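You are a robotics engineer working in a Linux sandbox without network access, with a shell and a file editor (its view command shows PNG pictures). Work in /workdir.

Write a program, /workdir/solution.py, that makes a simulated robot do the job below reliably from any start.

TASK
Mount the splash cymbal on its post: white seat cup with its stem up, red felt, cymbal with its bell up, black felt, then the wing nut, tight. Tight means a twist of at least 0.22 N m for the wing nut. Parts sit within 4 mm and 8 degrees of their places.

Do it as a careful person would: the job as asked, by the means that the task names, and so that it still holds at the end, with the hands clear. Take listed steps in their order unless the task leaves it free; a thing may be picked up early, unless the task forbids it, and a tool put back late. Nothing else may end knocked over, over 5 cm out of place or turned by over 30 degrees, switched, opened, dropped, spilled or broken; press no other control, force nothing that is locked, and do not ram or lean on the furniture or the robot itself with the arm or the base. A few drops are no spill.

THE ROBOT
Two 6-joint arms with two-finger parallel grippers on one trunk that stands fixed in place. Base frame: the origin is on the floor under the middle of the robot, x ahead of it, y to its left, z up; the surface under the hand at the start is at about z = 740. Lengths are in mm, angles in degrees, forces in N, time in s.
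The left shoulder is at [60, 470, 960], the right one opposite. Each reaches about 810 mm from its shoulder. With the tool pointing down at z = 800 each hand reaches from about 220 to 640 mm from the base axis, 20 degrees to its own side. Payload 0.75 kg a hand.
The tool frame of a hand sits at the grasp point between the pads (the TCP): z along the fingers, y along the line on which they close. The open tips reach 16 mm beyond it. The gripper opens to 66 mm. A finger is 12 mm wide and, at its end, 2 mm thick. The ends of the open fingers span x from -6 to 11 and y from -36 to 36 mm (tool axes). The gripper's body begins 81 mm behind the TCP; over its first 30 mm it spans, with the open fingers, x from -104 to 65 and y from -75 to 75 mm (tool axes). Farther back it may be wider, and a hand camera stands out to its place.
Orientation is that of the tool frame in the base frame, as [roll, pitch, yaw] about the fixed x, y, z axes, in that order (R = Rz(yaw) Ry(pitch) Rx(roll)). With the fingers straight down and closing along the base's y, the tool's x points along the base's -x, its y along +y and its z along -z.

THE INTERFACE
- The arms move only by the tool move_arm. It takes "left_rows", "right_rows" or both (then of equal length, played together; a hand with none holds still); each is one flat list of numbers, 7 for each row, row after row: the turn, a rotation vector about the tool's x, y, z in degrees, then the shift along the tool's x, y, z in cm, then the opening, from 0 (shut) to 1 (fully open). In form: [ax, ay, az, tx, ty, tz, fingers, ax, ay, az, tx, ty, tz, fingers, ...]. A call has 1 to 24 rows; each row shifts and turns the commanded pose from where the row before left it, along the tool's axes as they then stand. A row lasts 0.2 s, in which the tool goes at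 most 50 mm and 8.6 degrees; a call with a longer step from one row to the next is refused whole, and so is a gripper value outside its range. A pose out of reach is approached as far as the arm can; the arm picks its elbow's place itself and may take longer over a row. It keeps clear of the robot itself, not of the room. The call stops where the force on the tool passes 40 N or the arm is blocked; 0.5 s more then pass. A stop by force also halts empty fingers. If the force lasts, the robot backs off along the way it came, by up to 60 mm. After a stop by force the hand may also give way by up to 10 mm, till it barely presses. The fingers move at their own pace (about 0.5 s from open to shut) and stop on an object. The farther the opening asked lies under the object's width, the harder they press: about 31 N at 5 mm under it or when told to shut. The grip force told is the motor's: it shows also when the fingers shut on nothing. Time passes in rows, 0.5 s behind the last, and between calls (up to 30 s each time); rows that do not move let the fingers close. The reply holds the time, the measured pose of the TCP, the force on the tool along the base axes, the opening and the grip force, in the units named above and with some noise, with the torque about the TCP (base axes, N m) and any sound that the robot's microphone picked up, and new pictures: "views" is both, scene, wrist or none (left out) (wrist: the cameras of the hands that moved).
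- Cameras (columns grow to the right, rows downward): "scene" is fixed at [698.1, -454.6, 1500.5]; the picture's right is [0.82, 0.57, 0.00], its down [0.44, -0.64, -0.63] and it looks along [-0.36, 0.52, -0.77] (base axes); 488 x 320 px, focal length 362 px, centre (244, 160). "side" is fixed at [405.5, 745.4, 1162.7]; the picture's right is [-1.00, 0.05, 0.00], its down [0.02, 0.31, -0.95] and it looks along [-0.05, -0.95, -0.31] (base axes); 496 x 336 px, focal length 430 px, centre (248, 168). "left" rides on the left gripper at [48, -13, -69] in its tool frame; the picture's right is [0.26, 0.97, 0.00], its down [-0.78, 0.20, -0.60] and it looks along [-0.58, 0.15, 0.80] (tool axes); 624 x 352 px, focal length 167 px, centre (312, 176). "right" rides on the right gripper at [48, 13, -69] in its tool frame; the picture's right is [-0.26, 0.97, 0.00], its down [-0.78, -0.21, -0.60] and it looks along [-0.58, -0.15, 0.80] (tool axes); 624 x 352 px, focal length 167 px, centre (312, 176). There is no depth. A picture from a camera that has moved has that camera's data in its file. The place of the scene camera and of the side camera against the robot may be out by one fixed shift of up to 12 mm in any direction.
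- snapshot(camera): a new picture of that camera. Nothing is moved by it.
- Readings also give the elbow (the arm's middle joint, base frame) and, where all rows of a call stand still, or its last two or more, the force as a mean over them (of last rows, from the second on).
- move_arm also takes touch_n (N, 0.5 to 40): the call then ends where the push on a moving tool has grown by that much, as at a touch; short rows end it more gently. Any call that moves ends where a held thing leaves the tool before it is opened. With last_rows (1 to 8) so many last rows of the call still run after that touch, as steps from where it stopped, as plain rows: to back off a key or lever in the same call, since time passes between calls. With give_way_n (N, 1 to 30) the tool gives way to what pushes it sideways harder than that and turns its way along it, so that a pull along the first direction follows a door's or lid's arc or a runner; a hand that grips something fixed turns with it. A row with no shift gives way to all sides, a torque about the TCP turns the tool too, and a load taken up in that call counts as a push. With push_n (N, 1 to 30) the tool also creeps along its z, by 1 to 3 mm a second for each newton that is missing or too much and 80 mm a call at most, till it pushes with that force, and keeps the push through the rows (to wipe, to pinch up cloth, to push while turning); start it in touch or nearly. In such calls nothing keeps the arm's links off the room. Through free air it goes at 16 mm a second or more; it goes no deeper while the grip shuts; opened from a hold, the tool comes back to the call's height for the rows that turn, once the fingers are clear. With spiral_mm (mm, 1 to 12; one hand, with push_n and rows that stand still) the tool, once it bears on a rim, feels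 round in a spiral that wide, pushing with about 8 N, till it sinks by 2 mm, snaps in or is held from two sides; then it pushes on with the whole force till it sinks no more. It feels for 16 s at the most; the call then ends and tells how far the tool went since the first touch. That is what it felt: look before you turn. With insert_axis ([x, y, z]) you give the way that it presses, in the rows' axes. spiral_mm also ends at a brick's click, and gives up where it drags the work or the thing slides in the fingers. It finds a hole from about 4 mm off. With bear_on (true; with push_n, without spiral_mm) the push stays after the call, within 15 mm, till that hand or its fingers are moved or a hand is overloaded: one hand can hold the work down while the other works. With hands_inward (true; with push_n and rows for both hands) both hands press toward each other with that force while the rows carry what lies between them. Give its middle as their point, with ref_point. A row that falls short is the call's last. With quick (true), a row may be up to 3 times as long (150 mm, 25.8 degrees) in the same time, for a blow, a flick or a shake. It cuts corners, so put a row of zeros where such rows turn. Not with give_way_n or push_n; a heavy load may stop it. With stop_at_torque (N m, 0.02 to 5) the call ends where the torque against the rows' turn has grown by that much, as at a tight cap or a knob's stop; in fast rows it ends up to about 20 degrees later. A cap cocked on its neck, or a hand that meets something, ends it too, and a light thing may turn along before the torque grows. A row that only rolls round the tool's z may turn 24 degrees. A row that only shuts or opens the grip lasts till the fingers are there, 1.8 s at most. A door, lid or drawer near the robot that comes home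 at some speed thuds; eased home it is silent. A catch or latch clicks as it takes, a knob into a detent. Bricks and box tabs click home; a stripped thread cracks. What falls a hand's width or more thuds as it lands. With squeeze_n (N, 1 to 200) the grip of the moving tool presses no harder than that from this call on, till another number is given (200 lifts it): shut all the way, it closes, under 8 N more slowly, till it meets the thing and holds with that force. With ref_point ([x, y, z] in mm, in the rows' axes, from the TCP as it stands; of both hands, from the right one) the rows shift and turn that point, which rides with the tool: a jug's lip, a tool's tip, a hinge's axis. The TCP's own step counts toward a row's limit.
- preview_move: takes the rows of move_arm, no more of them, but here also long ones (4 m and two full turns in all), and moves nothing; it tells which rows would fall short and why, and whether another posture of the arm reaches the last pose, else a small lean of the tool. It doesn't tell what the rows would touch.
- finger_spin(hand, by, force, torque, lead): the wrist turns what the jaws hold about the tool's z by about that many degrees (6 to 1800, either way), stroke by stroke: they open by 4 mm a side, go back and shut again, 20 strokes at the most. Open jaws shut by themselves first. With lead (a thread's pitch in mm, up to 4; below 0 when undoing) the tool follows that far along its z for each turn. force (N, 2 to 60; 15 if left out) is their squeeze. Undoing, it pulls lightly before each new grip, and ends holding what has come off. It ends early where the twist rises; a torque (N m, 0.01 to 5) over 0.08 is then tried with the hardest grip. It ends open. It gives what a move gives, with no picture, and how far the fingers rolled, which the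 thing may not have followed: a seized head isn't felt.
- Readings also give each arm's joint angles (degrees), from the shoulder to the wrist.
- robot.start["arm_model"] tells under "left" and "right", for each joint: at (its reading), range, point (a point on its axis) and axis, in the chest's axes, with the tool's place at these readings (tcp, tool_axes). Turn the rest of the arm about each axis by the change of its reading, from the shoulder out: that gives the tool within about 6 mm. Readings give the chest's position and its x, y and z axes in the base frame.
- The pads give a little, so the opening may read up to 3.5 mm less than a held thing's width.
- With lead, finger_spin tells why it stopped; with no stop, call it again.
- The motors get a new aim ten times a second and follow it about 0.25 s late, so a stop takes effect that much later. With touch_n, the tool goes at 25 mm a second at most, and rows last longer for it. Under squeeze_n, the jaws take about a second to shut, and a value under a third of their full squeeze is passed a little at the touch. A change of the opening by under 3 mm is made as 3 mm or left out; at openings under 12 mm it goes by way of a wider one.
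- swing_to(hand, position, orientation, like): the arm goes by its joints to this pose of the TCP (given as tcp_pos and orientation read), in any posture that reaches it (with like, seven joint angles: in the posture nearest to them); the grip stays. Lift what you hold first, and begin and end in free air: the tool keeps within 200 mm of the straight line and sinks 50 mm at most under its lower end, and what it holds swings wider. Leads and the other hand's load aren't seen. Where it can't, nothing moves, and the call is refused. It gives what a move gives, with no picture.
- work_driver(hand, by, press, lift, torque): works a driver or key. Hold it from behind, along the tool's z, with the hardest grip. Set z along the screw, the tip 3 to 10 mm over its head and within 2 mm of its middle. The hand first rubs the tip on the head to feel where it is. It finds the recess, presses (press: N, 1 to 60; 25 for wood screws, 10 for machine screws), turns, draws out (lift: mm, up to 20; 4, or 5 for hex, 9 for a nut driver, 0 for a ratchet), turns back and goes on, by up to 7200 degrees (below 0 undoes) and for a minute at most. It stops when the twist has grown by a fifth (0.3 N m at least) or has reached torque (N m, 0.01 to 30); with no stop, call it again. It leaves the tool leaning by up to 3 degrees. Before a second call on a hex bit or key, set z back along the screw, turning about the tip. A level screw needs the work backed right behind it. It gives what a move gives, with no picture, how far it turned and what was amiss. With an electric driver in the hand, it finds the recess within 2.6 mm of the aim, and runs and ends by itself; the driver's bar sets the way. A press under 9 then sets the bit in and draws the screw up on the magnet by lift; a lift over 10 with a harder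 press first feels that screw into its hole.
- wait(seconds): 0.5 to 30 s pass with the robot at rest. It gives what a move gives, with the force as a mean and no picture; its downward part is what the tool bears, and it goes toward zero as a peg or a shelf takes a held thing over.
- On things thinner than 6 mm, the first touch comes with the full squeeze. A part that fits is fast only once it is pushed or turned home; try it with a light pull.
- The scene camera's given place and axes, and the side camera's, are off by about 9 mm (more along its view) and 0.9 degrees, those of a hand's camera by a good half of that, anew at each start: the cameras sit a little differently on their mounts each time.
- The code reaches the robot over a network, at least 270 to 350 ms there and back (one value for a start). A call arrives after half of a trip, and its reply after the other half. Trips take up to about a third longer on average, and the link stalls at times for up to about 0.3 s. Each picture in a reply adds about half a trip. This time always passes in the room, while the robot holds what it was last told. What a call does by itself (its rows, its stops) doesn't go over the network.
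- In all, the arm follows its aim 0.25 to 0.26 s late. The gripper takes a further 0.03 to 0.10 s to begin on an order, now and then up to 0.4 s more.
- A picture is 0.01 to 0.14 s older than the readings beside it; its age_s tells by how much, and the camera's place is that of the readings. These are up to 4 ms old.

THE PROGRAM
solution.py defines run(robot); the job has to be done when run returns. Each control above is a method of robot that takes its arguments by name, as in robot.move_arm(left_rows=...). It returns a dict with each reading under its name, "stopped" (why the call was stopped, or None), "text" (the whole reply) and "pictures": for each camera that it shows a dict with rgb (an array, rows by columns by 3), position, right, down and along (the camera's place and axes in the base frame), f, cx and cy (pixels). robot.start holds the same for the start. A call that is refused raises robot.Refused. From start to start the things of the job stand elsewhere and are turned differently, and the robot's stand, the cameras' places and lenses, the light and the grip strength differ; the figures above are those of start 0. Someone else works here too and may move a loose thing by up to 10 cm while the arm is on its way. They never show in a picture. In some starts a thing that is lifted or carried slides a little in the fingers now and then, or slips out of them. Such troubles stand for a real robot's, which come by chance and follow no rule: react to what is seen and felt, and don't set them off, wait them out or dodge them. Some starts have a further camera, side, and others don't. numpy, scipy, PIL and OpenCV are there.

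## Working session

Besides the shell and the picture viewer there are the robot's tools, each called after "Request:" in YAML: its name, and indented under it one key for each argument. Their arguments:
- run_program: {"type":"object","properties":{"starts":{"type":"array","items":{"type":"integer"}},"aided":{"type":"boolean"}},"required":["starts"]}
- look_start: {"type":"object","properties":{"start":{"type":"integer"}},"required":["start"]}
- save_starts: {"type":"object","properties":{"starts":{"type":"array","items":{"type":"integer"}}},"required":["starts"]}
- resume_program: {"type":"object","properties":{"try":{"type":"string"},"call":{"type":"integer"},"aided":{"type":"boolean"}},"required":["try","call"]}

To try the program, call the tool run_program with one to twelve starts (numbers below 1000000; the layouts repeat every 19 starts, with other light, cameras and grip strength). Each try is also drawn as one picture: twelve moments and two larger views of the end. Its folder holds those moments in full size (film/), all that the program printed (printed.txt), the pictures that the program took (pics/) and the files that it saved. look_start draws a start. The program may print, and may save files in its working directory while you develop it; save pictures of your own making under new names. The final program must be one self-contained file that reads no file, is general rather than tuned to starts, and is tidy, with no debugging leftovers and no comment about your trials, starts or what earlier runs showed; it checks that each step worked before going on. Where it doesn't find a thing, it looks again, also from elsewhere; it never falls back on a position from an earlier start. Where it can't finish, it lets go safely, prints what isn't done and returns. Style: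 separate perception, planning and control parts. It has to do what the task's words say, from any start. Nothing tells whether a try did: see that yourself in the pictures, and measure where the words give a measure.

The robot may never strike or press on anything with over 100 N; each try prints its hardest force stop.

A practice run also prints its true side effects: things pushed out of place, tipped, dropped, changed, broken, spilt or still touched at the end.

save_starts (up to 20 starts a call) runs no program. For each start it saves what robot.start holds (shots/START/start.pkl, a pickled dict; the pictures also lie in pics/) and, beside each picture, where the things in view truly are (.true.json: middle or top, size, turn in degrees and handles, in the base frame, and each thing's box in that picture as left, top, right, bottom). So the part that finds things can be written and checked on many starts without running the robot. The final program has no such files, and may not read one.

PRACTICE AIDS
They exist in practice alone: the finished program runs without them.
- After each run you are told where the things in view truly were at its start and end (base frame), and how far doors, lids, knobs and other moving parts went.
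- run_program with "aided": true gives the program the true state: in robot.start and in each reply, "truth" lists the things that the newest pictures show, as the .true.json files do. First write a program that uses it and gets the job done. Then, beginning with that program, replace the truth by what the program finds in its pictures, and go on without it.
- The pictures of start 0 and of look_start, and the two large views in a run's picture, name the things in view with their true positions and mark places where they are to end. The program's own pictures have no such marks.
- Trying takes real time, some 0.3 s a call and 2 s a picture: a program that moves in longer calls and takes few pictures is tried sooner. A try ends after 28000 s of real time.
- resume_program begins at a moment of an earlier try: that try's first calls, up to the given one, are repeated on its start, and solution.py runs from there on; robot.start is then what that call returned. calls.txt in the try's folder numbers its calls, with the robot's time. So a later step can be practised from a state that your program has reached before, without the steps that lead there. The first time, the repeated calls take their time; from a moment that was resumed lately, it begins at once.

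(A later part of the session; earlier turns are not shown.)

```bash
cd /workdir && wc -l src/*.py && cat src/e_job.py
```

```text
   214 src/a_geometry.py
   128 src/b1_shapes.py
   341 src/b2_pictures.py
   257 src/b3_world.py
   450 src/c_planning.py
   150 src/d_control.py
   592 src/e_job.py
  2132 total


@dataclass
class Load:
    """A part in a hand. held is its pose in the tool frame; way_back puts it back and leaves it.

    clarity is how well its outline fitted the picture when it had just been lifted.
    """
    name: str
    arm: Arm
    grasp: Grasp
    held: np.ndarray
    way_back: list
    clarity: float = 0.0

    @property
    def pose(self):
        return self.arm.pose @ self.held

    @property
    def gripped(self):
        return self.arm.opening > 0.55 * self.grasp.width


class Cell:
    """Both arms with what is known of the room: travelling, looking and searching."""

    PARKING = (320, 450, 1090)
    # For the left hand, and mirrored for the right: its place, its tilt, and the way its camera faces.
    SURVEY = [(360, 300, 1050, 5, 25), (400, 130, 1050, 15, -5), (400, 90, 1042, 8, 95),
              (470, 140, 1045, 10, -20), (400, 90, 1042, 8, -100), (335, -20, 1042, 17, -25)]
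    SEARCH = np.array(list(product((260, 410, 560), range(-450, 451, 150))))

    def __init__(self, robot):
        chest = np.round(robot.start["chest position"], -1)
        self.world = World({side: Kinematics(robot.start["arm_model"][side], chest) for side in SIDES})
        self.arms = {side: Arm(robot, side, self.world) for side in SIDES}
        self.height_map = HeightMap()
        self.load = None
        self.missed_at = {}
        self.parked = {}
        for side, mirror in zip(SIDES, (1, -1)):
            T = pose(hand_axes(0), np.multiply(self.PARKING, [1, mirror, 1]))
            self.parked[side] = min(self.world.kinematics[side].postures(T), key=lambda q: abs(q[3]))

    def other(self, arm):
        return self.arms[SIDES[arm.side == "left"]]

    def room(self, *without):
        """The room with the idle arm parked."""
        return Room(self.world, self.height_map, self.world.things(without), self.parked)

    def room_now(self, arm):
        """The room for an arm, with the other arm and its load where they are."""
        carried = [(SHAPES[self.load.name], self.load.pose)] if self.load and self.load.arm is not arm else []
        return Room(self.world, self.height_map, self.world.things() + carried,
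                    {side: self.arms[side].q for side in SIDES})

    # ---- travelling

    def _swing(self, arm, goal):
        loaded = bool(self.load) and self.load.arm is arm
        for q in self.room_now(arm).route(arm.side, arm.q, goal, arm.opening, loaded):
            arm.swing(q)

    def park(self, arm):
        if abs(arm.q - self.parked[arm.side]).max() > 6:
            self._swing(arm, self.parked[arm.side])

    def travel(self, arm, path):
        """Bring a hand to the start of a path. The other arm makes way, unless it holds a part."""
        if not self.load or self.load.arm is arm:
            self.park(self.other(arm))
        self._swing(arm, self.room().posture(arm.side, path))

    def rise(self, arm, height=165):
        """Lift the finger tips to this height over the table."""
        lift = TABLE + height - apply(arm.pose, TIP)[2]
        if lift > 5:
            arm.line(self.room().raised(arm.side, arm.pose, lift), 14)

    # ---- looking

    def look(self, arm, hidden_by=()):
        """A view, learnt from, and for each landmark in it whether it is there."""
        view = arm.photograph()
        for shape, T in hidden_by:
            view.cover(apply(T, shape.corners), 6)
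        return view, self.world.observe(view)

    def look_at(self, target, distance, sides=SIDES, used=None):
        """A view of the target from a pose other than the used ones, to which it is added."""
        used = [] if used is None else used
        mounts = {side: arm.mount for side, arm in self.arms.items()}
        side, T = self.room().viewpoint(sides, mounts, target, distance, (25, 35, 45, 55), used)
        used.append(T)
        self.travel(self.arms[side], [T])
        self.arms[side].grip(FULL_OPENING)
        return self.look(self.arms[side])[0]

    def survey(self):
        """Look over the whole table: find the round things, the free room, and the errors of the arms."""
        world, views = self.world, []
        for side, mirror in zip(SIDES, (1, -1)):
            for x, y, z, tilt, facing in self.SURVEY:
                point = np.array([x, y * mirror, z])
                heading = heading_of(point - world.kinematics[side].shoulder)
                self.travel(self.arms[side], [pose(hand_axes(heading, tilt, heading - facing * mirror), point)])
                views.append(self.arms[side].photograph())
        anywhere = np.array(list(product(range(250, 700, 6), range(-440, 440, 6))), float)
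        for name in (POST, CYMBAL, RED, BLACK, CUP):
            world.find(name, views, anywhere)
        sightings = [world.observe(view) for view in views]
        for name in list(world.attitudes):
            if sum(2 * there[name] - 1 for there in sightings if name in there) <= 0:
                world.forget(name)
        self.height_map.carve([world.aim(view) for view in views], world.things())
        return views

    def look_round(self, target):
        """Learn more of the free room round a place from several sides."""
        used = []
        self.height_map.carve([self.look_at(target, 250, used=used) for _ in range(4)], self.world.things())

    def inspect(self, name, sides=SIDES):
        """Look at a thing from near and note how it lies; False if it is not there."""
        world = self.world
        view = self.look_at(world.middle(name), 130 + 1.8 * SHAPES[name].radius, sides)
        match = world.match(name, view, [shift(world.middle(name) * [1, 1, 0]) @ T for T in attitudes(name, True)], 16)
        world.forget(name)
        if match and discount(view, name, match, world.things()).score > RECOGNISED[name]:
            world.put(name, match.pose, 3)
            self.height_map.carve([], world.things())
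        return name in world.attitudes

    def locate(self, name, views=(), near=None):
        """Find a thing: at and round the place near, in the views, or anywhere on the table."""
        world, used, lost = self.world, [], near is not None
        if lost:
            world.put(name, shift([*near[:2], TABLE + ON_REST * (name == CYMBAL)]), 20)
            if self.inspect(name):
                return
        outward = sorted(self.SEARCH, key=lambda place: norm(place - (near[:2] if lost else (450, 0))))
        for target in [None] * bool(views) + [near] * 3 * lost + outward * 2:
            if target is not None:
                views = [self.look_at(np.r_[target[:2], TABLE], 230 + 1.5 * SHAPES[name].radius, used=used)]
            places = self.height_map.table_places(lost)
            for _ in range(3):
                if not world.find(name, views, places, lost):
                    break
                places = places[norm(places - world.middle(name)[:2]) > 25]
                if self.inspect(name):
                    return
        raise Deadlock(f"the {name} was not found")

    def confirm(self, name, arm):
        """Look at a thing that the hand is about to take; a setback if it has gone.

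        Where it was missed once and then found at the same place, it merely shows badly from here.
        """
        world = self.world
        view, there = self.look(arm)
        if world.is_landmark(name) and there.get(name, True):
            return
        middle = world.middle(name)
        poses = [turn_about(middle, Z * angle) @ world.place(name) for angle in range(-12, 13, 4)]
        match = world.match(name, view, poses, 7)
        if match and match.score > 0.65 * RECOGNISED[name]:
            if not world.is_landmark(name):
                world.put(name, match.pose, 3)
        elif (match or name in there) and norm(middle - self.missed_at.get(name, 0)) > 8:
            self.missed_at[name] = middle
            raise Setback("it is no longer where it was")


# ======================================================================================
# The job
# ======================================================================================

class Job(Cell):
    """The steps of the job. Each takes a part's name and tells whether it is done."""

    ATTEMPTS = 10
    SQUEEZE = {CUP: 30, RED: 4, BLACK: 4, NUT: 14}
    # The height to which a part is first lowered; it is on the rod below the second, and within the play of it.
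    THREADING = {CUP: (113, 115.5, 8), RED: (107, 109.5, 8), BLACK: (107, 109.5, 8), NUT: (113, 112.7, 4)}
    # The twists (N m) at which a stroke pauses, and which the nut has to stand at rest; the felt's drag is in them.
    STIFF, TIGHT = 0.5, 0.7

    def __init__(self, robot):
        super().__init__(robot)
        self.robot = robot
        self.reserved = []
        self.last_at = {}
        self.tight = False

    def run(self):
        self.find_all(self.survey())
        self.clear_way()
        for name in PARTS:
            self.persist(name, {CYMBAL: self.mount_cymbal, NUT: self.fasten}.get(name, self.mount))

    def finish(self):
        """Let go and park both arms."""
        for _ in range(3):
            with suppress(Exception):
                self.let_go()
                for arm in self.arms.values():
                    self.park(arm)
                return

    def unfinished(self):
        return [f"{name} not mounted" for name in PARTS if name not in self.world.on_post] + \
            ["wing nut not tight"] * (not self.tight)

    def find_all(self, views):
        for name in (POST, *PARTS):
            if name not in self.world.attitudes:
                self.locate(name, views)
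        self.world.tie(REST, CYMBAL, shift(Z * TABLE), 1.0)

    def persist(self, name, step):
        """Repeat a step until it is done, finding its part anew after setbacks."""
        for _ in range(self.ATTEMPTS):
            try:
                if name not in self.world.attitudes:
                    self.let_go()
                    self.find_again(name)
                self.last_at[name] = self.world.middle(name)
                if step(name):
                    return
            except Setback as setback:
                print(f"{name}: {setback}; trying again")
                self.world.forget(name)
        raise Deadlock(f"the {name} could not be handled")

    def find_again(self, name):
        near, seat, used = self.last_at.get(name), self.seat(name)[:3, 3], []
        over_post = near is not None and norm((near - seat)[:2]) < 30 and near[2] > seat[2] - 15
        for _ in range(2):
            if over_post and name not in self.world.attitudes:
                self.sits(name, self.look_at(seat, 110 + 1.8 * SHAPES[name].radius, used=used))
        if name not in self.world.attitudes:
            self.locate(name, near=near)

    def let_go(self):
        """Put back whatever is held, and lift the hands clear."""
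        load = self.load
        if load:
            load.arm.grip(0)
            if load.gripped:
                self.carry_down(load.arm, load.way_back[0], 150)
            self.last_at[load.name] = apply(load.pose, SHAPES[load.name].middle)
            self.release(load.way_back[1:] if load.gripped else [])
        for arm in self.arms.values():
            self.rise(arm)
            arm.grip(FULL_OPENING)

    def release(self, way_out=()):
        """Open the hand that holds the load, and draw it back through the poses."""
        load, self.load = self.load, None
        load.arm.grip(load.grasp.opening)
        for T in way_out:
            load.arm.line(T, 6)

    def carry_down(self, arm, goal, height):
        """Carry the load over at about this height, and bring the hand down to a goal on the table."""
        path = [self.room().raised(arm.side, goal, lift) for lift in (height, 20, 0)]
        self.rise(arm, height + 15)
        self.travel(arm, path)
        arm.line(path[1])
        arm.line(goal, 3, free=False)

    # ---- the post

    def seat(self, name, height=None):
        return shift([*self.world.place(POST)[:2, 3], TABLE + (SEATS[name] if height is None else height)])

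    def stack_under(self, name):
        return [(SHAPES[POST], self.world.place(POST))] + \
            [(SHAPES[under], self.seat(under)) for under in PARTS[:PARTS.index(name)]]

    def sits(self, name, view):
        """Whether the view shows the part at its seat or, the nut, on its thread; notes one stuck higher up."""
        world, seat = self.world, self.seat(name)
        if name == CYMBAL:
            T, share = fit_cymbal(view, seat, world.things([name]))
            if share > 0.4 and norm(apply(T, HOLE) - apply(seat, HOLE)) < 6:
                world.stack(name, T if angle_between(T[:3, 2], Z) > 2.5 else seat)
        else:
            score, T = find_on_post(name, view, seat, world.things([name])) or (0, seat)
            if score > RECOGNISED_ON_POST[name]:
                if name == NUT or T[2, 3] < seat[2, 3] + 3.5:
                    world.stack(name, T if name == NUT else seat)
                else:
                    world.tie(name, POST, shift(Z * T[2, 3]), 0.8)
        return name in world.on_post

    # ---- the small parts

    def plan(self, name):
        at_post = self.room(POST, *PARTS[:PARTS.index(name) + 1])
        reserved = self.reserved if name in (BLACK, NUT) and CYMBAL not in self.world.on_post else []
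        return plan_part(name, self.world.place(name), self.seat(name), self.room(name),
                         at_post.furnished(self.stack_under(name)), at_post, reserved)

    def make_ready(self, name):
        """Bring a part a move nearer to standing where it can be taken for mounting, if there is such a move."""
        move = self.plan(name)
        if move.mounts or move.cost > HOPELESS:
            return True
        self.put_down(self.take(name, move), move.goal)
        return False

    def mount(self, name):
        if name not in self.world.on_post:
            move = self.plan(name)
            (self.put_on if move.mounts else self.put_down)(self.take(name, move), move.goal)
        return name in self.world.on_post

    def take(self, name, move):
        if move.cost > HOPELESS:
            self.look_round(self.world.middle(name))
            raise Setback("no way to take it is seen")
        world, room, grasp = self.world, self.room(), move.grasp
        arm, spin = self.arms[grasp.side], inv(world.place(name)) @ move.start
        gripping = lambda: world.place(name) @ spin @ grasp.hand
        hand = lambda height: room.raised(arm.side, grasp.outside(gripping()), height)
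        self.travel(arm, [hand(height) for height in (150, 45, 0)])
        arm.grip(grasp.opening)
        self.confirm(name, arm)
        for height, pace in ((50, 12), (15, 6)):
            arm.line(hand(height), pace)
            self.confirm(name, arm)
        arm.settle(hand(15), 2.5)
        slide = lambda T: grasp.inset and arm.line(shift(3 * Z) @ T, 4, free=False)
        slide(hand(0))
        if not arm.line(gripping(), 4, free=False) or gap(gripping(), arm.pose)[5] > 5:
            slide(hand(0))
            raise Setback("the fingers did not get down")
        home, held = grasp.outside(arm.pose), inv(arm.pose) @ world.place(name) @ spin
        held[1, 3] = inv(grasp.hand)[1, 3]
        for more in (0, 2, 5, 9):  # fingers that drag on the table need more
            if not more or arm.opening > grasp.width + grasp.play + 5:
                arm.grip(0, squeeze_n=self.SQUEEZE[name] + more)
        if not -7 < arm.opening - grasp.width < grasp.play + 7:
            arm.grip(grasp.opening)
            slide(home)
            raise Setback("the grip missed")
        slide(home)
        world.forget(name)
        self.load = Load(name, arm, grasp, held, [shift(2 * Z) @ home])
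        arm.line(room.raised(arm.side, home, 40), 10)
        arm.grip(0, squeeze_n=self.SQUEEZE[name])
        self.load.clarity = self.see_load()
        return self.load

    def see_load(self):
        """Measure how the part sits in the fingers and tell how well that fits; a setback if it is gone."""
        load = self.load
        shape = shape_in_hand(load.name, load.arm.opening)
        view = self.look(load.arm, [(shape, load.pose)])[0]
        T, share = fit_in_hand(view, shape, load.pose, self.world.things())
        if not load.gripped:
            raise Setback("it slipped out of the fingers")
        if share > 0.4:
            load.held = inv(load.arm.pose) @ T
        return share

    def put_down(self, load, goal):
        self.carry_down(load.arm, shift(0.5 * Z) @ goal @ inv(load.held), 90)
        if not load.gripped:
            raise Setback("it slipped out of the fingers")
        self.release()
        self.last_at[load.name] = apply(goal, SHAPES[load.name].middle)
        self.rise(load.arm)
        self.locate(load.name, near=self.last_at[load.name])

    def put_on(self, load, goal):
        """Thread the part onto the rod, lower it to its seat, let go and see that it sits there."""
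        name, arm, planned = load.name, load.arm, (goal @ load.grasp.hand)[:3, :3]

        def over(height, aside=(0, 0, 0)):
            R = level_hand(self.room(), arm.side, planned, load.held, self.seat(name))
            return hand_at(self.seat(name, height)[:3, 3] + aside, R, load.held[:3, 3])

        height = lambda: load.pose[2, 3] - TABLE
        self.rise(arm)
        self.travel(arm, [over(152), over(SEATS[name])])
        probe, entered, play = self.THREADING[name]
        for aside in [(0, 0, 0), (0, 0, 0), *ring(2.5, 0, 4)]:
            arm.line(over(135), 6)
            if self.see_load() < 0.57 * load.clarity or angle_between((over(135) @ load.held)[:3, 2], Z) > 12:
                raise Setback("it has tipped in the fingers")
            arm.line(over(126, aside), 3)
            arm.settle(over(126, aside))
            arm.line(over(probe, aside), 2.5, free=False)
            if name == NUT:
                arm.seek(5, 4)
            if name not in FELTS and height() > entered:
                arm.seek(5, 4)
            reckoned = height()
            self.see_load()
            if max(reckoned, height()) < entered and norm(gap(load.pose, self.seat(name))[3:5]) < play:
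                break
        else:
            raise Setback("it would not go onto the rod")
        for stop in () if name == NUT else (98, SEATS[name] + 1):
            if height() > stop:
                arm.line(over(stop), 3, free=False)
            if name == CUP and height() > stop + 2.5:
                arm.seek(5, 4)
        self.last_at[name] = goal[:3, 3]
        self.release()
        self.rise(arm, 150)
        if not self.sits(name, self.look(arm)[0]):
            self.world.forget(name)

    # ---- the cymbal

    def plan_cymbal(self, *ignored):
        rest = [(SHAPES[REST], self.world.place(REST))]
        return plan_cymbal(self.world.place(CYMBAL), self.seat(CYMBAL)[:3, 3],
                           self.room(POST, REST, *PARTS[:3], *ignored), self.stack_under(CYMBAL), rest)

    def clear_way(self):
        """Stand the last two parts up, out of the way of the hand that will take the cymbal.

        One that is hidden or out of reach may lie under the cymbal; it is left till its turn.
        """
        grip, freer = self.plan_cymbal(NUT), self.plan_cymbal(NUT, BLACK)
        grip = freer if freer.cost + EXTRA_MOVE < grip.cost else grip
        self.reserved = grip.corridors(self.world.place(CYMBAL), self.seat(CYMBAL)[:3, 3])
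        for name in (NUT, BLACK):
            with suppress(Deadlock):
                self.persist(name, self.make_ready)

    def mount_cymbal(self, name):
        world = self.world
        if name in world.on_post:
            return True
        for other in (BLACK, NUT):
            with suppress(Deadlock):
                if other in world.attitudes:
                    self.locate(other, near=self.last_at[other])
        grip = self.plan_cymbal()
        if grip.cost > self.plan_cymbal(NUT, BLACK).cost + 2 * EXTRA_MOVE:
            self.clear_way()
            grip = self.plan_cymbal()
        if grip.cost > HOPELESS:
            raise Setback("it lies where no hand can take it")
        if self.inspect(name, [grip.side]):
            world.tie(REST, CYMBAL, shift(Z * TABLE), 1.0)
            self.hang(self.pinch(grip), grip)
        return name in world.on_post

    def pinch(self, grip):
        """Take the cymbal off its rest and carry it over the post."""
        world, arm, post = self.world, self.arms[grip.side], self.seat(CYMBAL)[:3, 3]
        approach = lambda: grip.approach(world.place(CYMBAL))
        self.travel(arm, grip.whole_way(world.place(CYMBAL), post))
        arm.grip(grip.OPENING)
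        for stage, pace in ((1, 12), (2, 5)):
            self.confirm(CYMBAL, arm)
            arm.line(approach()[stage], pace)
        self.look(arm)
        arm.settle(approach()[2], 2.5)
        arm.line(approach()[3], 5, free=False)
        place = world.place(CYMBAL)
        world.forget(CYMBAL)
        grasp = Grasp(grip.side, inv(grip.held()), grip.RELEASE, 1.0)
        self.load = Load(CYMBAL, arm, grasp, grip.held(), grip.way_back(place))
        arm.grip(0, squeeze_n=8)
        arm.line(self.load.way_back[0], 3, free=False)
        arm.grip(0, squeeze_n=200)
        carry = grip.carry(place, post)
        for T, pace in ((carry[0], 6), (carry[-1], 14)):
            if not self.load.gripped:
                raise Setback("it slipped out of the fingers")
            arm.line(T, pace)
        return self.load

    def see_cymbal(self, watcher):
        """Measure how the cymbal hangs in the other hand's fingers; a setback if it is gone."""
        load = self.load
        for arm in (load.arm, watcher):
            view = self.look(arm, [(SHAPES[CYMBAL], load.pose)])[0]
        T, share = fit_cymbal(view, load.pose, [(finger_shape(load.arm.opening), load.arm.pose)] + self.world.things())
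        if share < 0.4:
            raise Setback("it is not seen in the fingers")
        load.held = inv(load.arm.pose) @ T

    def post_watcher(self, grip):
        """Bring the other hand's camera to where it sees the cymbal go onto the post, clear of the holder's way."""
        arm, watcher, seat = self.load.arm, self.other(self.load.arm), self.seat(CYMBAL)[:3, 3]
        room = self.room_now(watcher)
        way_out = [self.world.reading_for(arm.side, T, arm.q) for T in grip.release(seat)[::2]]
        room.postures[arm.side] = [arm.q, *way_out]
        self.travel(watcher, [room.viewpoint(
            [watcher.side], {watcher.side: watcher.mount}, seat + 13 * Z, 260, (42, 50, 58, 66, 74))[1]])
        return watcher

    def hang(self, load, grip):
        """Lower the cymbal onto the post under the eye of the other hand's camera."""
        arm, watcher, R = load.arm, self.post_watcher(grip), load.arm.pose[:3, :3]
        over = lambda height, aside=0: hand_at(self.seat(CYMBAL, height)[:3, 3] + aside, R, apply(load.held, HOLE))
        sight = unit((self.seat(CYMBAL) - watcher.pose)[:3, 3] * [1, 1, 0])
        self.see_cymbal(watcher)
        for depth in (0, 0, 3.5, -3.5, 7, -7):  # the camera tells depth least well
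            arm.line(over(134), 6)
            self.see_cymbal(watcher)
            arm.line(over(125, depth * sight), 3)
            arm.settle(over(125, depth * sight))
            arm.line(over(108, depth * sight), 3, free=False)
            self.see_cymbal(watcher)
            if apply(load.pose, HOLE)[2] < TABLE + 113:
                break
        else:
            raise Setback("it would not go onto the rod")
        arm.line(over(100, depth * sight), 3, free=False)
        self.see_cymbal(watcher)
        arm.line(over(94, depth * sight), 3, free=False)
        self.last_at[CYMBAL] = self.seat(CYMBAL)[:3, 3]
        self.release(grip.release(self.seat(CYMBAL)[:3, 3])[2:])
        self.sits(CYMBAL, self.look(watcher, [(SHAPES[CYMBAL], self.seat(CYMBAL))])[0])
        self.park(watcher)

    # ---- the nut

    def fasten(self, name):
        """Mount the nut and turn it stroke by stroke; where a stroke fails, the other arm takes over."""
        if not self.mount(name):
            return False
        nut = self.world.place(NUT)
        forks, arm = plan_forks(nut, self.room(NUT, POST, CUP, RED, BLACK)), None
        for _ in range(40):
            fork = forks[0]
            if arm is not self.arms[fork.side]:
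                self.let_go()
                arm = self.arms[fork.side]
                self.travel(arm, fork.sweep(nut))
                nut = self.see_nut(arm)
            locked = self.stroke(arm, fork, nut)
            nut = self.see_nut(arm)
            if locked and nut[2, 3] < TABLE + SEATS[NUT] + 3.5:
                self.tight = True
                return True
            lag = wrap(fork.roll(nut) + fork.CONTACT - fork.LAST_ROLL, 180)
            if abs(lag) > 25 or fork.roll(arm.pose) < fork.LAST_ROLL - 60:
                forks.reverse()
        raise Deadlock("the nut does not get tight")

    def see_nut(self, arm):
        view = self.look(arm)[0]
        self.world.forget(NUT)
        if not self.sits(NUT, view):
            raise Setback("it is not seen on the rod")
        nut = self.world.place(NUT)
        return shift(Z * max(TABLE + SEATS[NUT] - nut[2, 3], 0)) @ nut

    def stroke(self, arm, fork, nut):
        """Push the wings round clockwise; True if they come to a stop that stands the full twist."""
        first, locked = fork.first_roll(nut), False
        arm.roll(first - fork.roll(arm.pose))
        arm.line(fork.hand(nut, first), 2)
        arm.settle(fork.hand(nut, first), 2.5)
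        arm.relax()
        arm.grip(fork.opening)
        centred = arm.pose
        for _ in range(10):
            remaining = fork.LAST_ROLL - fork.roll(arm.pose)
            arm.roll(min(remaining, 48), 2, stop_at_torque=self.STIFF)
            if norm(gap(centred, arm.pose)[3:5]) > 9 or not arm.stopped and remaining < 48:
                break
            stiff = "torque" in (arm.stopped or "")
            if arm.stopped or arm.twist > 0.2 or gap(fork.hand(nut, 0), arm.pose)[5] < -2.5:
                arm.line(fork.hand(nut, fork.roll(arm.pose) - 8, 1), 2, free=False, touch_n=18)
                arm.relax()
            if locked := stiff and arm.twist_up(self.TIGHT, 20):
                break
        arm.roll(-25, 8)
        arm.grip(FULL_OPENING)
        return locked


def run(robot):
    job = Job(robot)
    try:
        job.run()
    except Exception as problem:
        print(f"Stopped: {problem}. Not done: {', '.join(job.unfinished())}.")
    job.finish()
```

```bash
cd /workdir && cat src/c_planning.py
```

```text
# ======================================================================================
# Planning: room for the hand, and the cost of its poses
# ======================================================================================

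# Points between the pads in the tool frame: at their ends, where they grip small parts, and deeper.
TIP, GRIP, DEEP = np.array([(3.2, 0, 16), (3.2, 0, 13), (3.2, 0, 9)])
HOPELESS = 80.0


def hand_points(opening):
    """Points on the fingers, and points on the gripper's body, camera and wrist."""
    depths, bulges = (0, 8, 16, 28, 40, 50, 60, 75), (2, 5.5, 9, 14, 21, 35, 42, 42)
    finger = [(x, y, 16 - depth) for depth, bulge in zip(depths, bulges)
              for x in (-1.7 - 0.36 * depth, 8 + 0.24 * depth) for y in (0, bulge)]
    rail = product((-27, -9, 9, 27), np.linspace(-76, 76, 9), (-74, -100))
    housing = product((-50, -78, -106), (-24, 0, 24), (-94, -136))
    camera = [(x, y, z) for x, z in ((44, -70), (55, -63), (66, -78), (52, -89)) for y in (-23, 0, 23)]
    wrist = [ring(40, z, 12) for z in (-125, -150, -175, -200, -235)]
    return np.vstack(both_fingers(finger, opening)), np.vstack([*rail, *housing, *camera, *wrist])


def penalty(margin, least, ample):
    """Nothing for an ample margin, 4 for the least that is good, and steeply more below that."""
    short = np.clip((ample - margin) / (ample - least), 0, 1.6)
    return 4 * np.maximum(short ** 2, short ** 12)


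class Room:
    """What a hand has to keep clear of: the height map, things (shape, pose), the robot's body, the other arm.

    postures gives, for each side, the joint angles that the arm has or is about to pass through.
    The height map errs on the safe side; in a tight spot, the allowance is taken off it.
    """

    def __init__(self, world, height_map, things, postures, allowance=0.0):
        self.world, self.height_map, self.things, self.postures = world, height_map, things, postures
        self.allowance = allowance
        self.columns = [(arm.shoulder[:2], 105, arm.shoulder[2] + 70) for arm in world.kinematics.values()]
        self.columns.append((np.zeros(2), 80, np.inf))
        for shape, T in things:
            if upright(T):
                self.columns += [(T[:2, 3], max(radius, 8), T[2, 3] + top) for radius, top in shape.columns]
            else:
                corners, middle = apply(T, shape.corners), apply(T, shape.middle)[:2]
                self.columns.append((middle, norm(corners[:, :2] - middle).max(), corners[:, 2].max()))

    def furnished(self, things):
        return Room(self.world, self.height_map, self.things + things, self.postures)

    def without(self, name):
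        things = [thing for thing in self.things if thing[0] is not SHAPES[name]]
        return Room(self.world, self.height_map, things, self.postures)

    def tight(self):
        return Room(self.world, self.height_map, self.things, self.postures, 16.0)

    def clearance(self, side, points):
        distance = self.height_map.clearance(points) + self.allowance
        x, y, z = np.moveaxis(points, -1, 0)
        for (cx, cy), radius, top in self.columns:
            beside, over = np.hypot(x - cx, y - cy) - radius, z - top
            distance = np.minimum(distance, np.maximum(beside, over))
        other = SIDES[side == "left"]
        for tool, joints, _ in map(self.world.kinematics[other].chain, np.atleast_2d(self.postures[other])):
            balls = [(apply(tool, [-15, 0, -110]), 135), (tool[:3, 3], 70),
                     *((centre, 75) for centre in np.linspace(joints[4], joints[2], 4))]
            for centre, radius in balls:
                distance = np.minimum(distance, norm(points - centre) - radius)
        return distance

    def crowding(self, side, poses, opening):
        """The cost of the hand's nearness to things at the poses; only the fingers may reach the table."""
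        fingers, body = hand_points(opening)
        points = np.vstack([fingers, body]) @ np.swapaxes(poses[..., :3, :3], -1, -2) + poses[..., None, :3, 3]
        clearance = self.clearance(side, points)
        return (penalty(clearance[..., :len(fingers)].min(-1), 4, 16)
                + penalty(clearance[..., len(fingers):].min(-1), 7, 30)
                + penalty(points[..., :len(fingers), 2].min(-1) - TABLE, -2.5, 0)
                + penalty(points[..., len(fingers):, 2].min(-1) - TABLE, 7, 16))

    def strain(self, side, paths):
        """The cost to the arm of paths (..., poses, 4, 4), for either bend of its wrist."""
        arm, poses = self.world.kinematics[side], self.world.nominal(side, paths)
        q = arm.postures(poses) - self.world.joint_offsets(side)
        cost = (penalty(arm.slack(poses), 9, 36) + penalty(arm.leeway(q), 1.5, 12)
                + penalty(arm.leeway(q, slice(3, 6)), 9, 25) + penalty(abs(q[..., 4]), 10, 30))
        return cost.max(-1) + 10 * HOPELESS * (abs(np.diff(q, axis=-2)) > 100).any((-1, -2))

    def cost(self, side, paths, opening):
        cost = self.strain(side, paths).min(0)
        possible = cost < HOPELESS
        cost[possible] += self.crowding(side, paths[possible], opening).max(-1)
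        return np.where(possible, cost, 100 * HOPELESS)

    def posture(self, side, path):
        """The joint angles at the first pose from which the whole path is easiest."""
        near = self.world.kinematics[side].postures(path[0])[np.argmin(self.strain(side, np.array(path)))]
        return self.world.reading_for(side, path[0], near)

    def raised(self, side, T, height):
        """T lifted by the height and, higher up, drawn toward the shoulder to stay in reach."""
        inward = unit((self.world.kinematics[side].shoulder - T[:3, 3]) * [1, 1, 0])
        return shift(Z * height + inward * 0.25 * max(height - 60, 0)) @ T

    def spare(self, side, way, points):
        """The room that points of the hand have to spare on a way through joint angles.

        They need 27 mm all round; close to the way's ends, a little less than they have there will do.
        """
        arm, q = self.world.kinematics[side], [way[0]]
        for a, b in zip(way, way[1:]):
            q += list(np.linspace(a, b, 2 + int(max(abs(b - a) / [2.5, 2.5, 2.5, 7, 7, 12])))[1:])
        at = np.array([apply(self.world.true_pose(side, arm.forward(angles), angles), points) for angles in q])
        margin = np.minimum(self.clearance(side, at), at[..., 2] - TABLE - 25)
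        needed = np.minimum(*(margin[end] - 3 + 0.15 * norm(at - at[end]) for end in (0, -1)))
        return (margin - np.minimum(needed, 27)).min()

    def route(self, side, start, goal, opening, loaded):
        """Joint angles to pass through from start to goal: the lowest way that has room to spare."""
        arm, points = self.world.kinematics[side], np.vstack([*hand_points(opening), ring(30, 30, 8 * loaded)])

        def lifted(height):
            poses = [self.raised(side, arm.forward(q), height) for q in (start, goal)]
            inward = [unit((arm.shoulder - T[:3, 3]) * [1, 1, 0]) * 0.5 * height for T in poses]
            return [arm.inverse(shift(step) @ T, q) for step, T, q in zip(inward, poses, (start, goal))]

        def straight(height):
            """The hand keeps to a line while its wrist turns evenly."""
            line = np.linspace(arm.forward(start)[:3, 3], arm.forward(goal)[:3, 3], 5) + Z * height
            return list(map(arm.reach, line, np.linspace(start, goal, 5)))

        ways = []
        for detour in ([], lifted(50), straight(0)[1:-1], straight(50), lifted(110), straight(110),
                       lifted(180), lifted(260)):
            stops = [np.clip(q, *(arm.range + [3, -3]).T) for q in detour] + [goal]
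            ways.append((self.spare(side, [start, *stops], points), stops))
            if ways[-1][0] >= 0:
                break
        return max(ways, key=lambda way: way[0])[1]

    def viewpoint(self, sides, mounts, target, distance, slopes, used=()):
        """The arm and the pose from which its camera has the target in free view, unlike the used poses.

        Where there is no good one at the distance, it may be farther off.
        """
        options = []
        for farther in (0, 50, 100, 150):
            for side, slope, heading in product(sides, slopes, range(0, 360, 15)):
                sight = (distance + farther) * hand_axes(heading, slope)[:, 2]
                T = hand_at(target - sight, hand_axes(heading, slope - 12), mounts[side][:3, 3])
                hidden = self.clearance(side, target - np.outer(np.linspace(0.4, 1, 12), sight)).min() < 0
                again = sum(norm(T[:3, 3] - before[:3, 3]) < 110 for before in used)
                flaws = 6 * hidden + 8 * again + farther / 10 + max(slope - 58, 0) / 4
                options.append((self.cost(side, T[None, None], FULL_OPENING)[0] + flaws, side, T))
            cost, side, T = min(options, key=lambda option: option[0])
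            if cost < farther / 10 + 10:
                break
        return side, T


# ======================================================================================
# Planning: how to take a part and where to put it
# ======================================================================================

@dataclass
class Grasp:
    """The hand's pose in the part's frame, the opening to approach with, and the part's width there.

    Where the part is left to turn in the fingers, it may be wider by the play. Where it lies under
    the cymbal, the hand comes down short of it by the inset and goes on along the table.
    """
    side: str
    hand: np.ndarray
    opening: float
    width: float
    cost: float = 0.0
    play: float = 0.0
    inset: float = 0.0

    def outside(self, T):
        """The hand's pose T drawn back by the inset."""
        return shift(-self.inset * unit(T[:3, 2] * [1, 1, 0])) @ T


@dataclass
class Move:
    """A part goes from start to goal (its poses) in one grasp; cost includes the moves to follow."""
    cost: float
    grasp: Grasp
    start: np.ndarray
    goal: np.ndarray
    mounts: bool


SPINS = np.array([turn(Z * angle) for angle in range(0, 360, 10)])
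RIGHTING = 80.0
EXTRA_MOVE = 5.0


def top_grasps(name):
    """Grasps of a standing part: the nut by its boss, the others by their rim, the cup also by its stem."""
    holds = {CUP: [(1.2, 60, 37, 0), (19, 36, 11, 4)], NUT: [(3, 45, 20, 0)]}.get(name, [(2.5, 58, 33, 0)])
    grasps = []
    for side, tilt, hold in product(SIDES, (-34, -26, -16, 0, 8, 15, 22, 28, 34, 39, 44, 49, 54, 59), holds):
        lowest, opening, width, cost = hold
        height = lowest + 3 * np.cos(np.radians(tilt)) + 4.85 * abs(np.sin(np.radians(tilt)))
        hand = hand_at(Z * height, hand_axes(0, tilt), GRIP)
        grasps.append(Grasp(side, hand, opening, width, cost + (tilt / 40) ** 2))
    return grasps


def side_grasps(name, tip):
    """Grasps of a part that is tipped by this angle: square across it, to right it, and others that only carry it."""
    into_part = inv(SHAPES[name].resting(tip))[:3, :3]
    across = (Z * (17.5 if tip == 180 else 20.5), GRIP - 2 * Z, 64, 45.5) if name == NUT else (Z * 5, DEEP, 60, 36)
    by_ends = (Z * 7 + into_part[:, 2] * 2, GRIP, 32, 13)
    square, others = [], []
    for side, tilt, roll in product(SIDES, (-36, -18, 0, 18, 26, 34, 38, 42, 46), (0, 180)):
        def grasp(heading, point, on_tool, opening, width, cost):
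            hand = hand_at(point, into_part @ hand_axes(heading, tilt, roll), on_tool)
            return Grasp(side, hand, opening, width, cost)

        square.append(grasp(90, *across, 0.5))
        others += [grasp(90 + skew, *across, 6.0) for skew in (-10, 10)]
        others += [grasp(skew, *by_ends, 4.0 + abs(skew) / 4) for skew in (-15, 0, 15)
                   if name != CUP and tip < 180 and abs(tilt) < 40]
    return square, others


def loose_grasps(shape, place, foot):
    """Grasps from all round at a part's foot on the table; they just fetch it out of a tight spot."""
    opening = max(2 * shape.radius, shape.height + 16) + 8
    hand = lambda heading, tilt: hand_at(foot + Z * (6 + tilt / 20), hand_axes(heading, tilt), GRIP)
    return [Grasp(side, inv(place) @ hand(heading, tilt), opening, 14, 20, 28)
            for side, heading, tilt in product(SIDES, range(0, 360, 6), (0, 15, 30, 42, 50, 54, 57))]


def grasp_costs(room, grasps, places):
    """The cost of each grasp (first axis) at each of the part's poses."""
    return np.array([room.cost(grasp.side, (places @ grasp.hand)[..., None, :, :], grasp.opening) + grasp.cost / 2
                     for grasp in grasps])


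def easiest(room, grasps, place, count):
    return sorted(grasps, key=lambda grasp: grasp_costs(room, [grasp], place[None]).min())[:count]


def reaching_grasps(room, loose, place, count):
    """The easiest of the loose grasps that are low enough to reach in under the cymbal's rim, and their costs."""
    low = [replace(grasp, inset=45) for grasp in loose if (place @ grasp.hand)[2, 2] > -0.62]
    costs = grasp_costs(room.without(CYMBAL), low, place[None]) + [
        room.cost(grasp.side, grasp.outside(place @ grasp.hand)[None, None], grasp.opening) for grasp in low]
    best = np.argsort(costs[:, 0])[:count]
    return [low[i] for i in best], costs[best]


def free_spots(room, count=8):
    """The roomiest places on the table, well apart, for a part to be put down."""
    places = np.array([(x, y, TABLE + 6) for x in range(310, 500, 15) for y in range(-270, 330, 15)], float)
    roominess = np.minimum(*(room.clearance(side, places) for side in SIDES))
    worth = np.minimum(roominess, 110) - abs(places[:, 1]) / 8 - abs(places[:, 0] - 380) / 8 - 200 * (roominess < 50)
    spots = []
    while len(spots) < count and (not spots or worth.max() > -100):
        spots.append(places[np.argmax(worth)])
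        worth[norm(places - spots[-1]) < 65] = -np.inf
    return np.array([[shift([x, y, TABLE])] for x, y, _ in spots])


def best_move(grasps, taking, starts, putting, goals, mounts=False):
    """The cheapest move, given each grasp's costs at each of the starts and at each of the goals."""
    costs = taking.min(1)[:, None] + putting.reshape(len(grasps), -1) + EXTRA_MOVE * (not mounts)
    g, goal = np.unravel_index(np.argmin(costs), costs.shape)
    return Move(costs.min(), grasps[g], starts[np.argmin(taking[g])], goals.reshape(-1, 4, 4)[goal], mounts)


def plan_part(name, place, seat, now, at_last, at_post, reserved):
    """The first move of the cheapest way from the part's place onto the post.

    The part may first be put down elsewhere or stood up, in the room as it is now; at_last is the
    room in which it is taken for mounting, and at_post that room without the post's stack. Till then
    it has to keep out of the reserved spaces (shape, pose).
    """
    shape, tops, moves, spare = SHAPES[name], top_grasps(name), [], at_last.furnished(reserved)
    stride = len(SPINS) // 2 if name == NUT else 1
    on_post = grasp_costs(at_post, tops, seat @ SPINS)
    if upright(place):
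        starts = place @ SPINS[::stride]
        overhang = penalty(spare.clearance(SIDES[0], place[:3, 3] + 20 * Z) - shape.radius, 2, 10)
        taking = grasp_costs(at_last, tops, starts) + overhang
        moves.append(best_move(tops, taking, starts, on_post, seat @ SPINS, True))
        if moves[0].cost < EXTRA_MOVE + 2:
            return moves[0]
    standing = free_spots(spare.furnished(now.things)) @ SPINS
    onward = (grasp_costs(at_last, tops, standing) + on_post.min(1)[:, None, None]).min(0)
    onward = np.min([np.roll(onward, k, 1) for k in range(0, len(SPINS), stride)], axis=0)
    if upright(place):
        putting = grasp_costs(now, tops, standing) + onward
        moves.append(best_move(tops, grasp_costs(now, tops, starts), starts, putting, standing))
    else:
        tip, starts = (180, place @ SPINS[::stride]) if upside_down(place) else (TIPPED[name], place[None])
        square, others = side_grasps(name, tip)
        leaning, lying = (standing @ shape.resting(tip - angle) for angle in (RIGHTING, 0))
        righting = grasp_costs(now, square, leaning) + onward
        moves.append(best_move(square, grasp_costs(now, square, starts), starts, righting, leaning))
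        if moves[0].cost > 2 * EXTRA_MOVE + 2:
            grasps = easiest(now, square + others, place, 16)
            onward = (grasp_costs(now, square, lying) + righting.min((1, 2), keepdims=True)).min(0) + EXTRA_MOVE
            putting = grasp_costs(now, grasps, lying) + onward
            moves.append(best_move(grasps, grasp_costs(now, grasps, starts), starts, putting, lying))
    if min(move.cost for move in moves) > HOPELESS / 2:
        foot = np.r_[apply(place, shape.middle)[:2], TABLE]
        loose, goals = loose_grasps(shape, place, foot), standing @ shift(-foot) @ place
        for room, extra in ((now, 2 * EXTRA_MOVE), (now.tight(), 5 * EXTRA_MOVE)):
            grasps = easiest(room, loose, place, 4)
            putting = grasp_costs(now, grasps, goals) + extra
            moves.append(best_move(grasps, grasp_costs(room, grasps, place[None]), place[None], putting, goals))
        grasps, taking = reaching_grasps(now, loose, place, 6)
        moves.append(best_move(grasps, taking, place[None], grasp_costs(now, grasps, goals) + 2 * EXTRA_MOVE, goals))
    return min(moves, key=lambda move: move.cost)


def level_hand(room, side, planned, held, seat):
    """The hand's axes near the planned ones that best level a part (held), as far as the arm can at the seat."""
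    axis = planned @ held[:3, 2]
    angles = np.linspace(0, min(angle_between(axis, Z), 12), 5)
    options = [rot(unit(np.cross(axis, Z)) * angle) @ planned for angle in angles]
    costs = room.strain(side, np.array([[hand_at(seat[:3, 3], R, held[:3, 3])] for R in options])).min(0)
    return options[np.argmin(costs - 1.5 * angles)]


# ======================================================================================
# Planning: the cymbal, and the strokes on the nut
# ======================================================================================

@dataclass
class RimGrip:
    """The cymbal is pinched at its rim by a nearly level hand, one finger over it and one under."""
    side: str
    roll: float
    taking: float
    placing: float
    cost: float = 0.0

    OPENING, RELEASE = 32.0, 48.0
    # The tips' distance from the hole at the pinch, and once the cymbal hangs from them.
    DEPTH, DROOPING = 45.0, 46.3
    PITCH, CARRY = 21.0, 178.0

    def hand(self, centre, heading, radius, height, pitch=0.0):
        """The hand with its tips at this distance from the centre and this height over the table."""
        tips = np.r_[centre[:2], TABLE + height] - radius * direction(heading)
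        return hand_at(tips, hand_axes(heading, 90 - pitch, self.roll), TIP)

    def held(self):
        """The cymbal's usual pose in the tool frame: it droops by the slope of its cone."""
        level = hand_axes(0, 90, self.roll)
        return pose(level.T @ rot(Y * 10.5), TIP + level.T @ [self.DEPTH - 1.5, 0, -16.5])

    def approach(self, place):
        """Poses from high beside the cymbal to the pinch."""
        rim = place[2, 3] - TABLE
        return [self.hand(place[:3, 3], self.taking, radius, rim + height, self.PITCH)
                for radius, height in ((105, 115), (100, 28), (88, 4), (self.DEPTH, 3.5))]

    def way_back(self, place):
        """The pose that holds the cymbal just off its rest, and the way out from there."""
        return [self.hand(place[:3, 3], self.taking, radius, 68, 8) for radius in (self.DROOPING, 95)]

    def carry(self, place, post):
        ends = (self.hand(place[:3, 3], self.taking, self.DROOPING, self.CARRY),
                self.hand(post, self.placing, self.DROOPING, self.CARRY))
        return list(between(*ends, np.linspace(0, 1, 5)))

    def release(self, post):
        """Poses from the cymbal's seat outward and up."""
        return [self.hand(post, self.placing, radius, height)
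                for radius, height in ((self.DEPTH, 90), (70, 90), (92, 90), (100, self.CARRY))]

    def whole_way(self, place, post):
        return self.approach(place) + self.carry(place, post) + self.release(post)

    def corridors(self, place, post):
        """The spaces (shape, pose) in which the hand comes close to the table."""
        middles = [place[:3, 3] - radius * direction(self.taking) for radius in (110, 160, 210)]
        middles += [post - radius * direction(self.placing) for radius in (155, 195)]
        return [(Shape(None, [cylinder(45, 0, 40)]), shift([x, y, TABLE])) for x, y, _ in middles]


def plan_cymbal(place, post, room, stack, rest):
    """The best grip; room lacks the cymbal, the post's stack and the rest (lists of things)."""
    at_rest, at_post, on_the_way = room.furnished(stack), room.furnished(rest), room.furnished(stack + rest)
    options, headings = [], range(-180, 180, 5)
    for side, roll in product(SIDES, (-90, 90)):
        grips = [RimGrip(side, roll, heading, heading) for heading in headings]
        taking = at_rest.cost(side, np.array([grip.approach(place) for grip in grips]), RimGrip.OPENING)
        placing = at_post.cost(side, np.array([grip.release(post) for grip in grips]), RimGrip.RELEASE)
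        for i, j in product(np.argsort(taking)[:6], np.argsort(placing)[:6]):
            grip = RimGrip(side, roll, headings[i], headings[j])
            grip.cost = (taking[i] + placing[j] + room.strain(side, np.array(grip.whole_way(place, post))).min()
                         + on_the_way.crowding(side, np.array(grip.carry(place, post)), 2).max()
                         + abs(wrap(grip.taking - grip.placing)) / 90)
            options.append(grip)
    return min(options, key=lambda grip: grip.cost)


@dataclass
class Fork:
    """The fingers stand on either side of the nut's boss and push its wings round as the hand rolls."""
    side: str
    heading: float
    tilt: float

    # The roll by which the fingers are past the wings when they touch them, and that at a stroke's end.
    CONTACT, LAST_ROLL = 42.0, 155.0
    CLEARANCE = 2.5

    @property
    def opening(self):
        return 23.5 + 11 * np.sin(np.radians(self.tilt))

    def hand(self, nut, roll, lift=0.0):
        """The hand that rolls about the top of the boss of the nut (its pose), with its tips clear of the felt."""
        tilt = np.radians(self.tilt)
        depth = (14 - self.CLEARANCE - (self.opening / 2 + 3) * np.sin(tilt)) / np.cos(tilt)
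        return hand_at(nut[:3, 3] + Z * (14 + lift), hand_axes(self.heading, self.tilt, roll), Z * (TIP[2] - depth))

    def roll(self, T):
        """The roll at which the hand's x axis lies along that of the pose T."""
        return heading_of(T[:3, 0] @ hand_axes(self.heading, self.tilt))

    def first_roll(self, nut):
        """The roll at which the fingers can close in just behind the wings."""
        return self.LAST_ROLL - 210 + wrap(self.roll(nut) + 10 - self.LAST_ROLL + 210, 180)

    def sweep(self, nut):
        return [self.hand(nut, 0, 45)] + [self.hand(nut, roll) for roll in (0, -75, -145, -75, 0, 75, self.LAST_ROLL)]


def plan_forks(nut, room):
    """The most upright fork of the better placed arm, and that of the other arm if it is nearly as good."""
    options = []
    for side in SIDES:
        heading = heading_of(nut[:3, 3] - room.world.kinematics[side].shoulder)
        forks = [Fork(side, heading, tilt) for tilt in range(0, 42)]
        costs = room.cost(side, np.array([fork.sweep(nut) for fork in forks]), FULL_OPENING) + np.arange(42) / 2
        options.append((costs.min(), forks[np.argmin(costs)]))
    options.sort(key=lambda option: option[0])
    return [fork for cost, fork in options if cost < options[0][0] + 5]
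```

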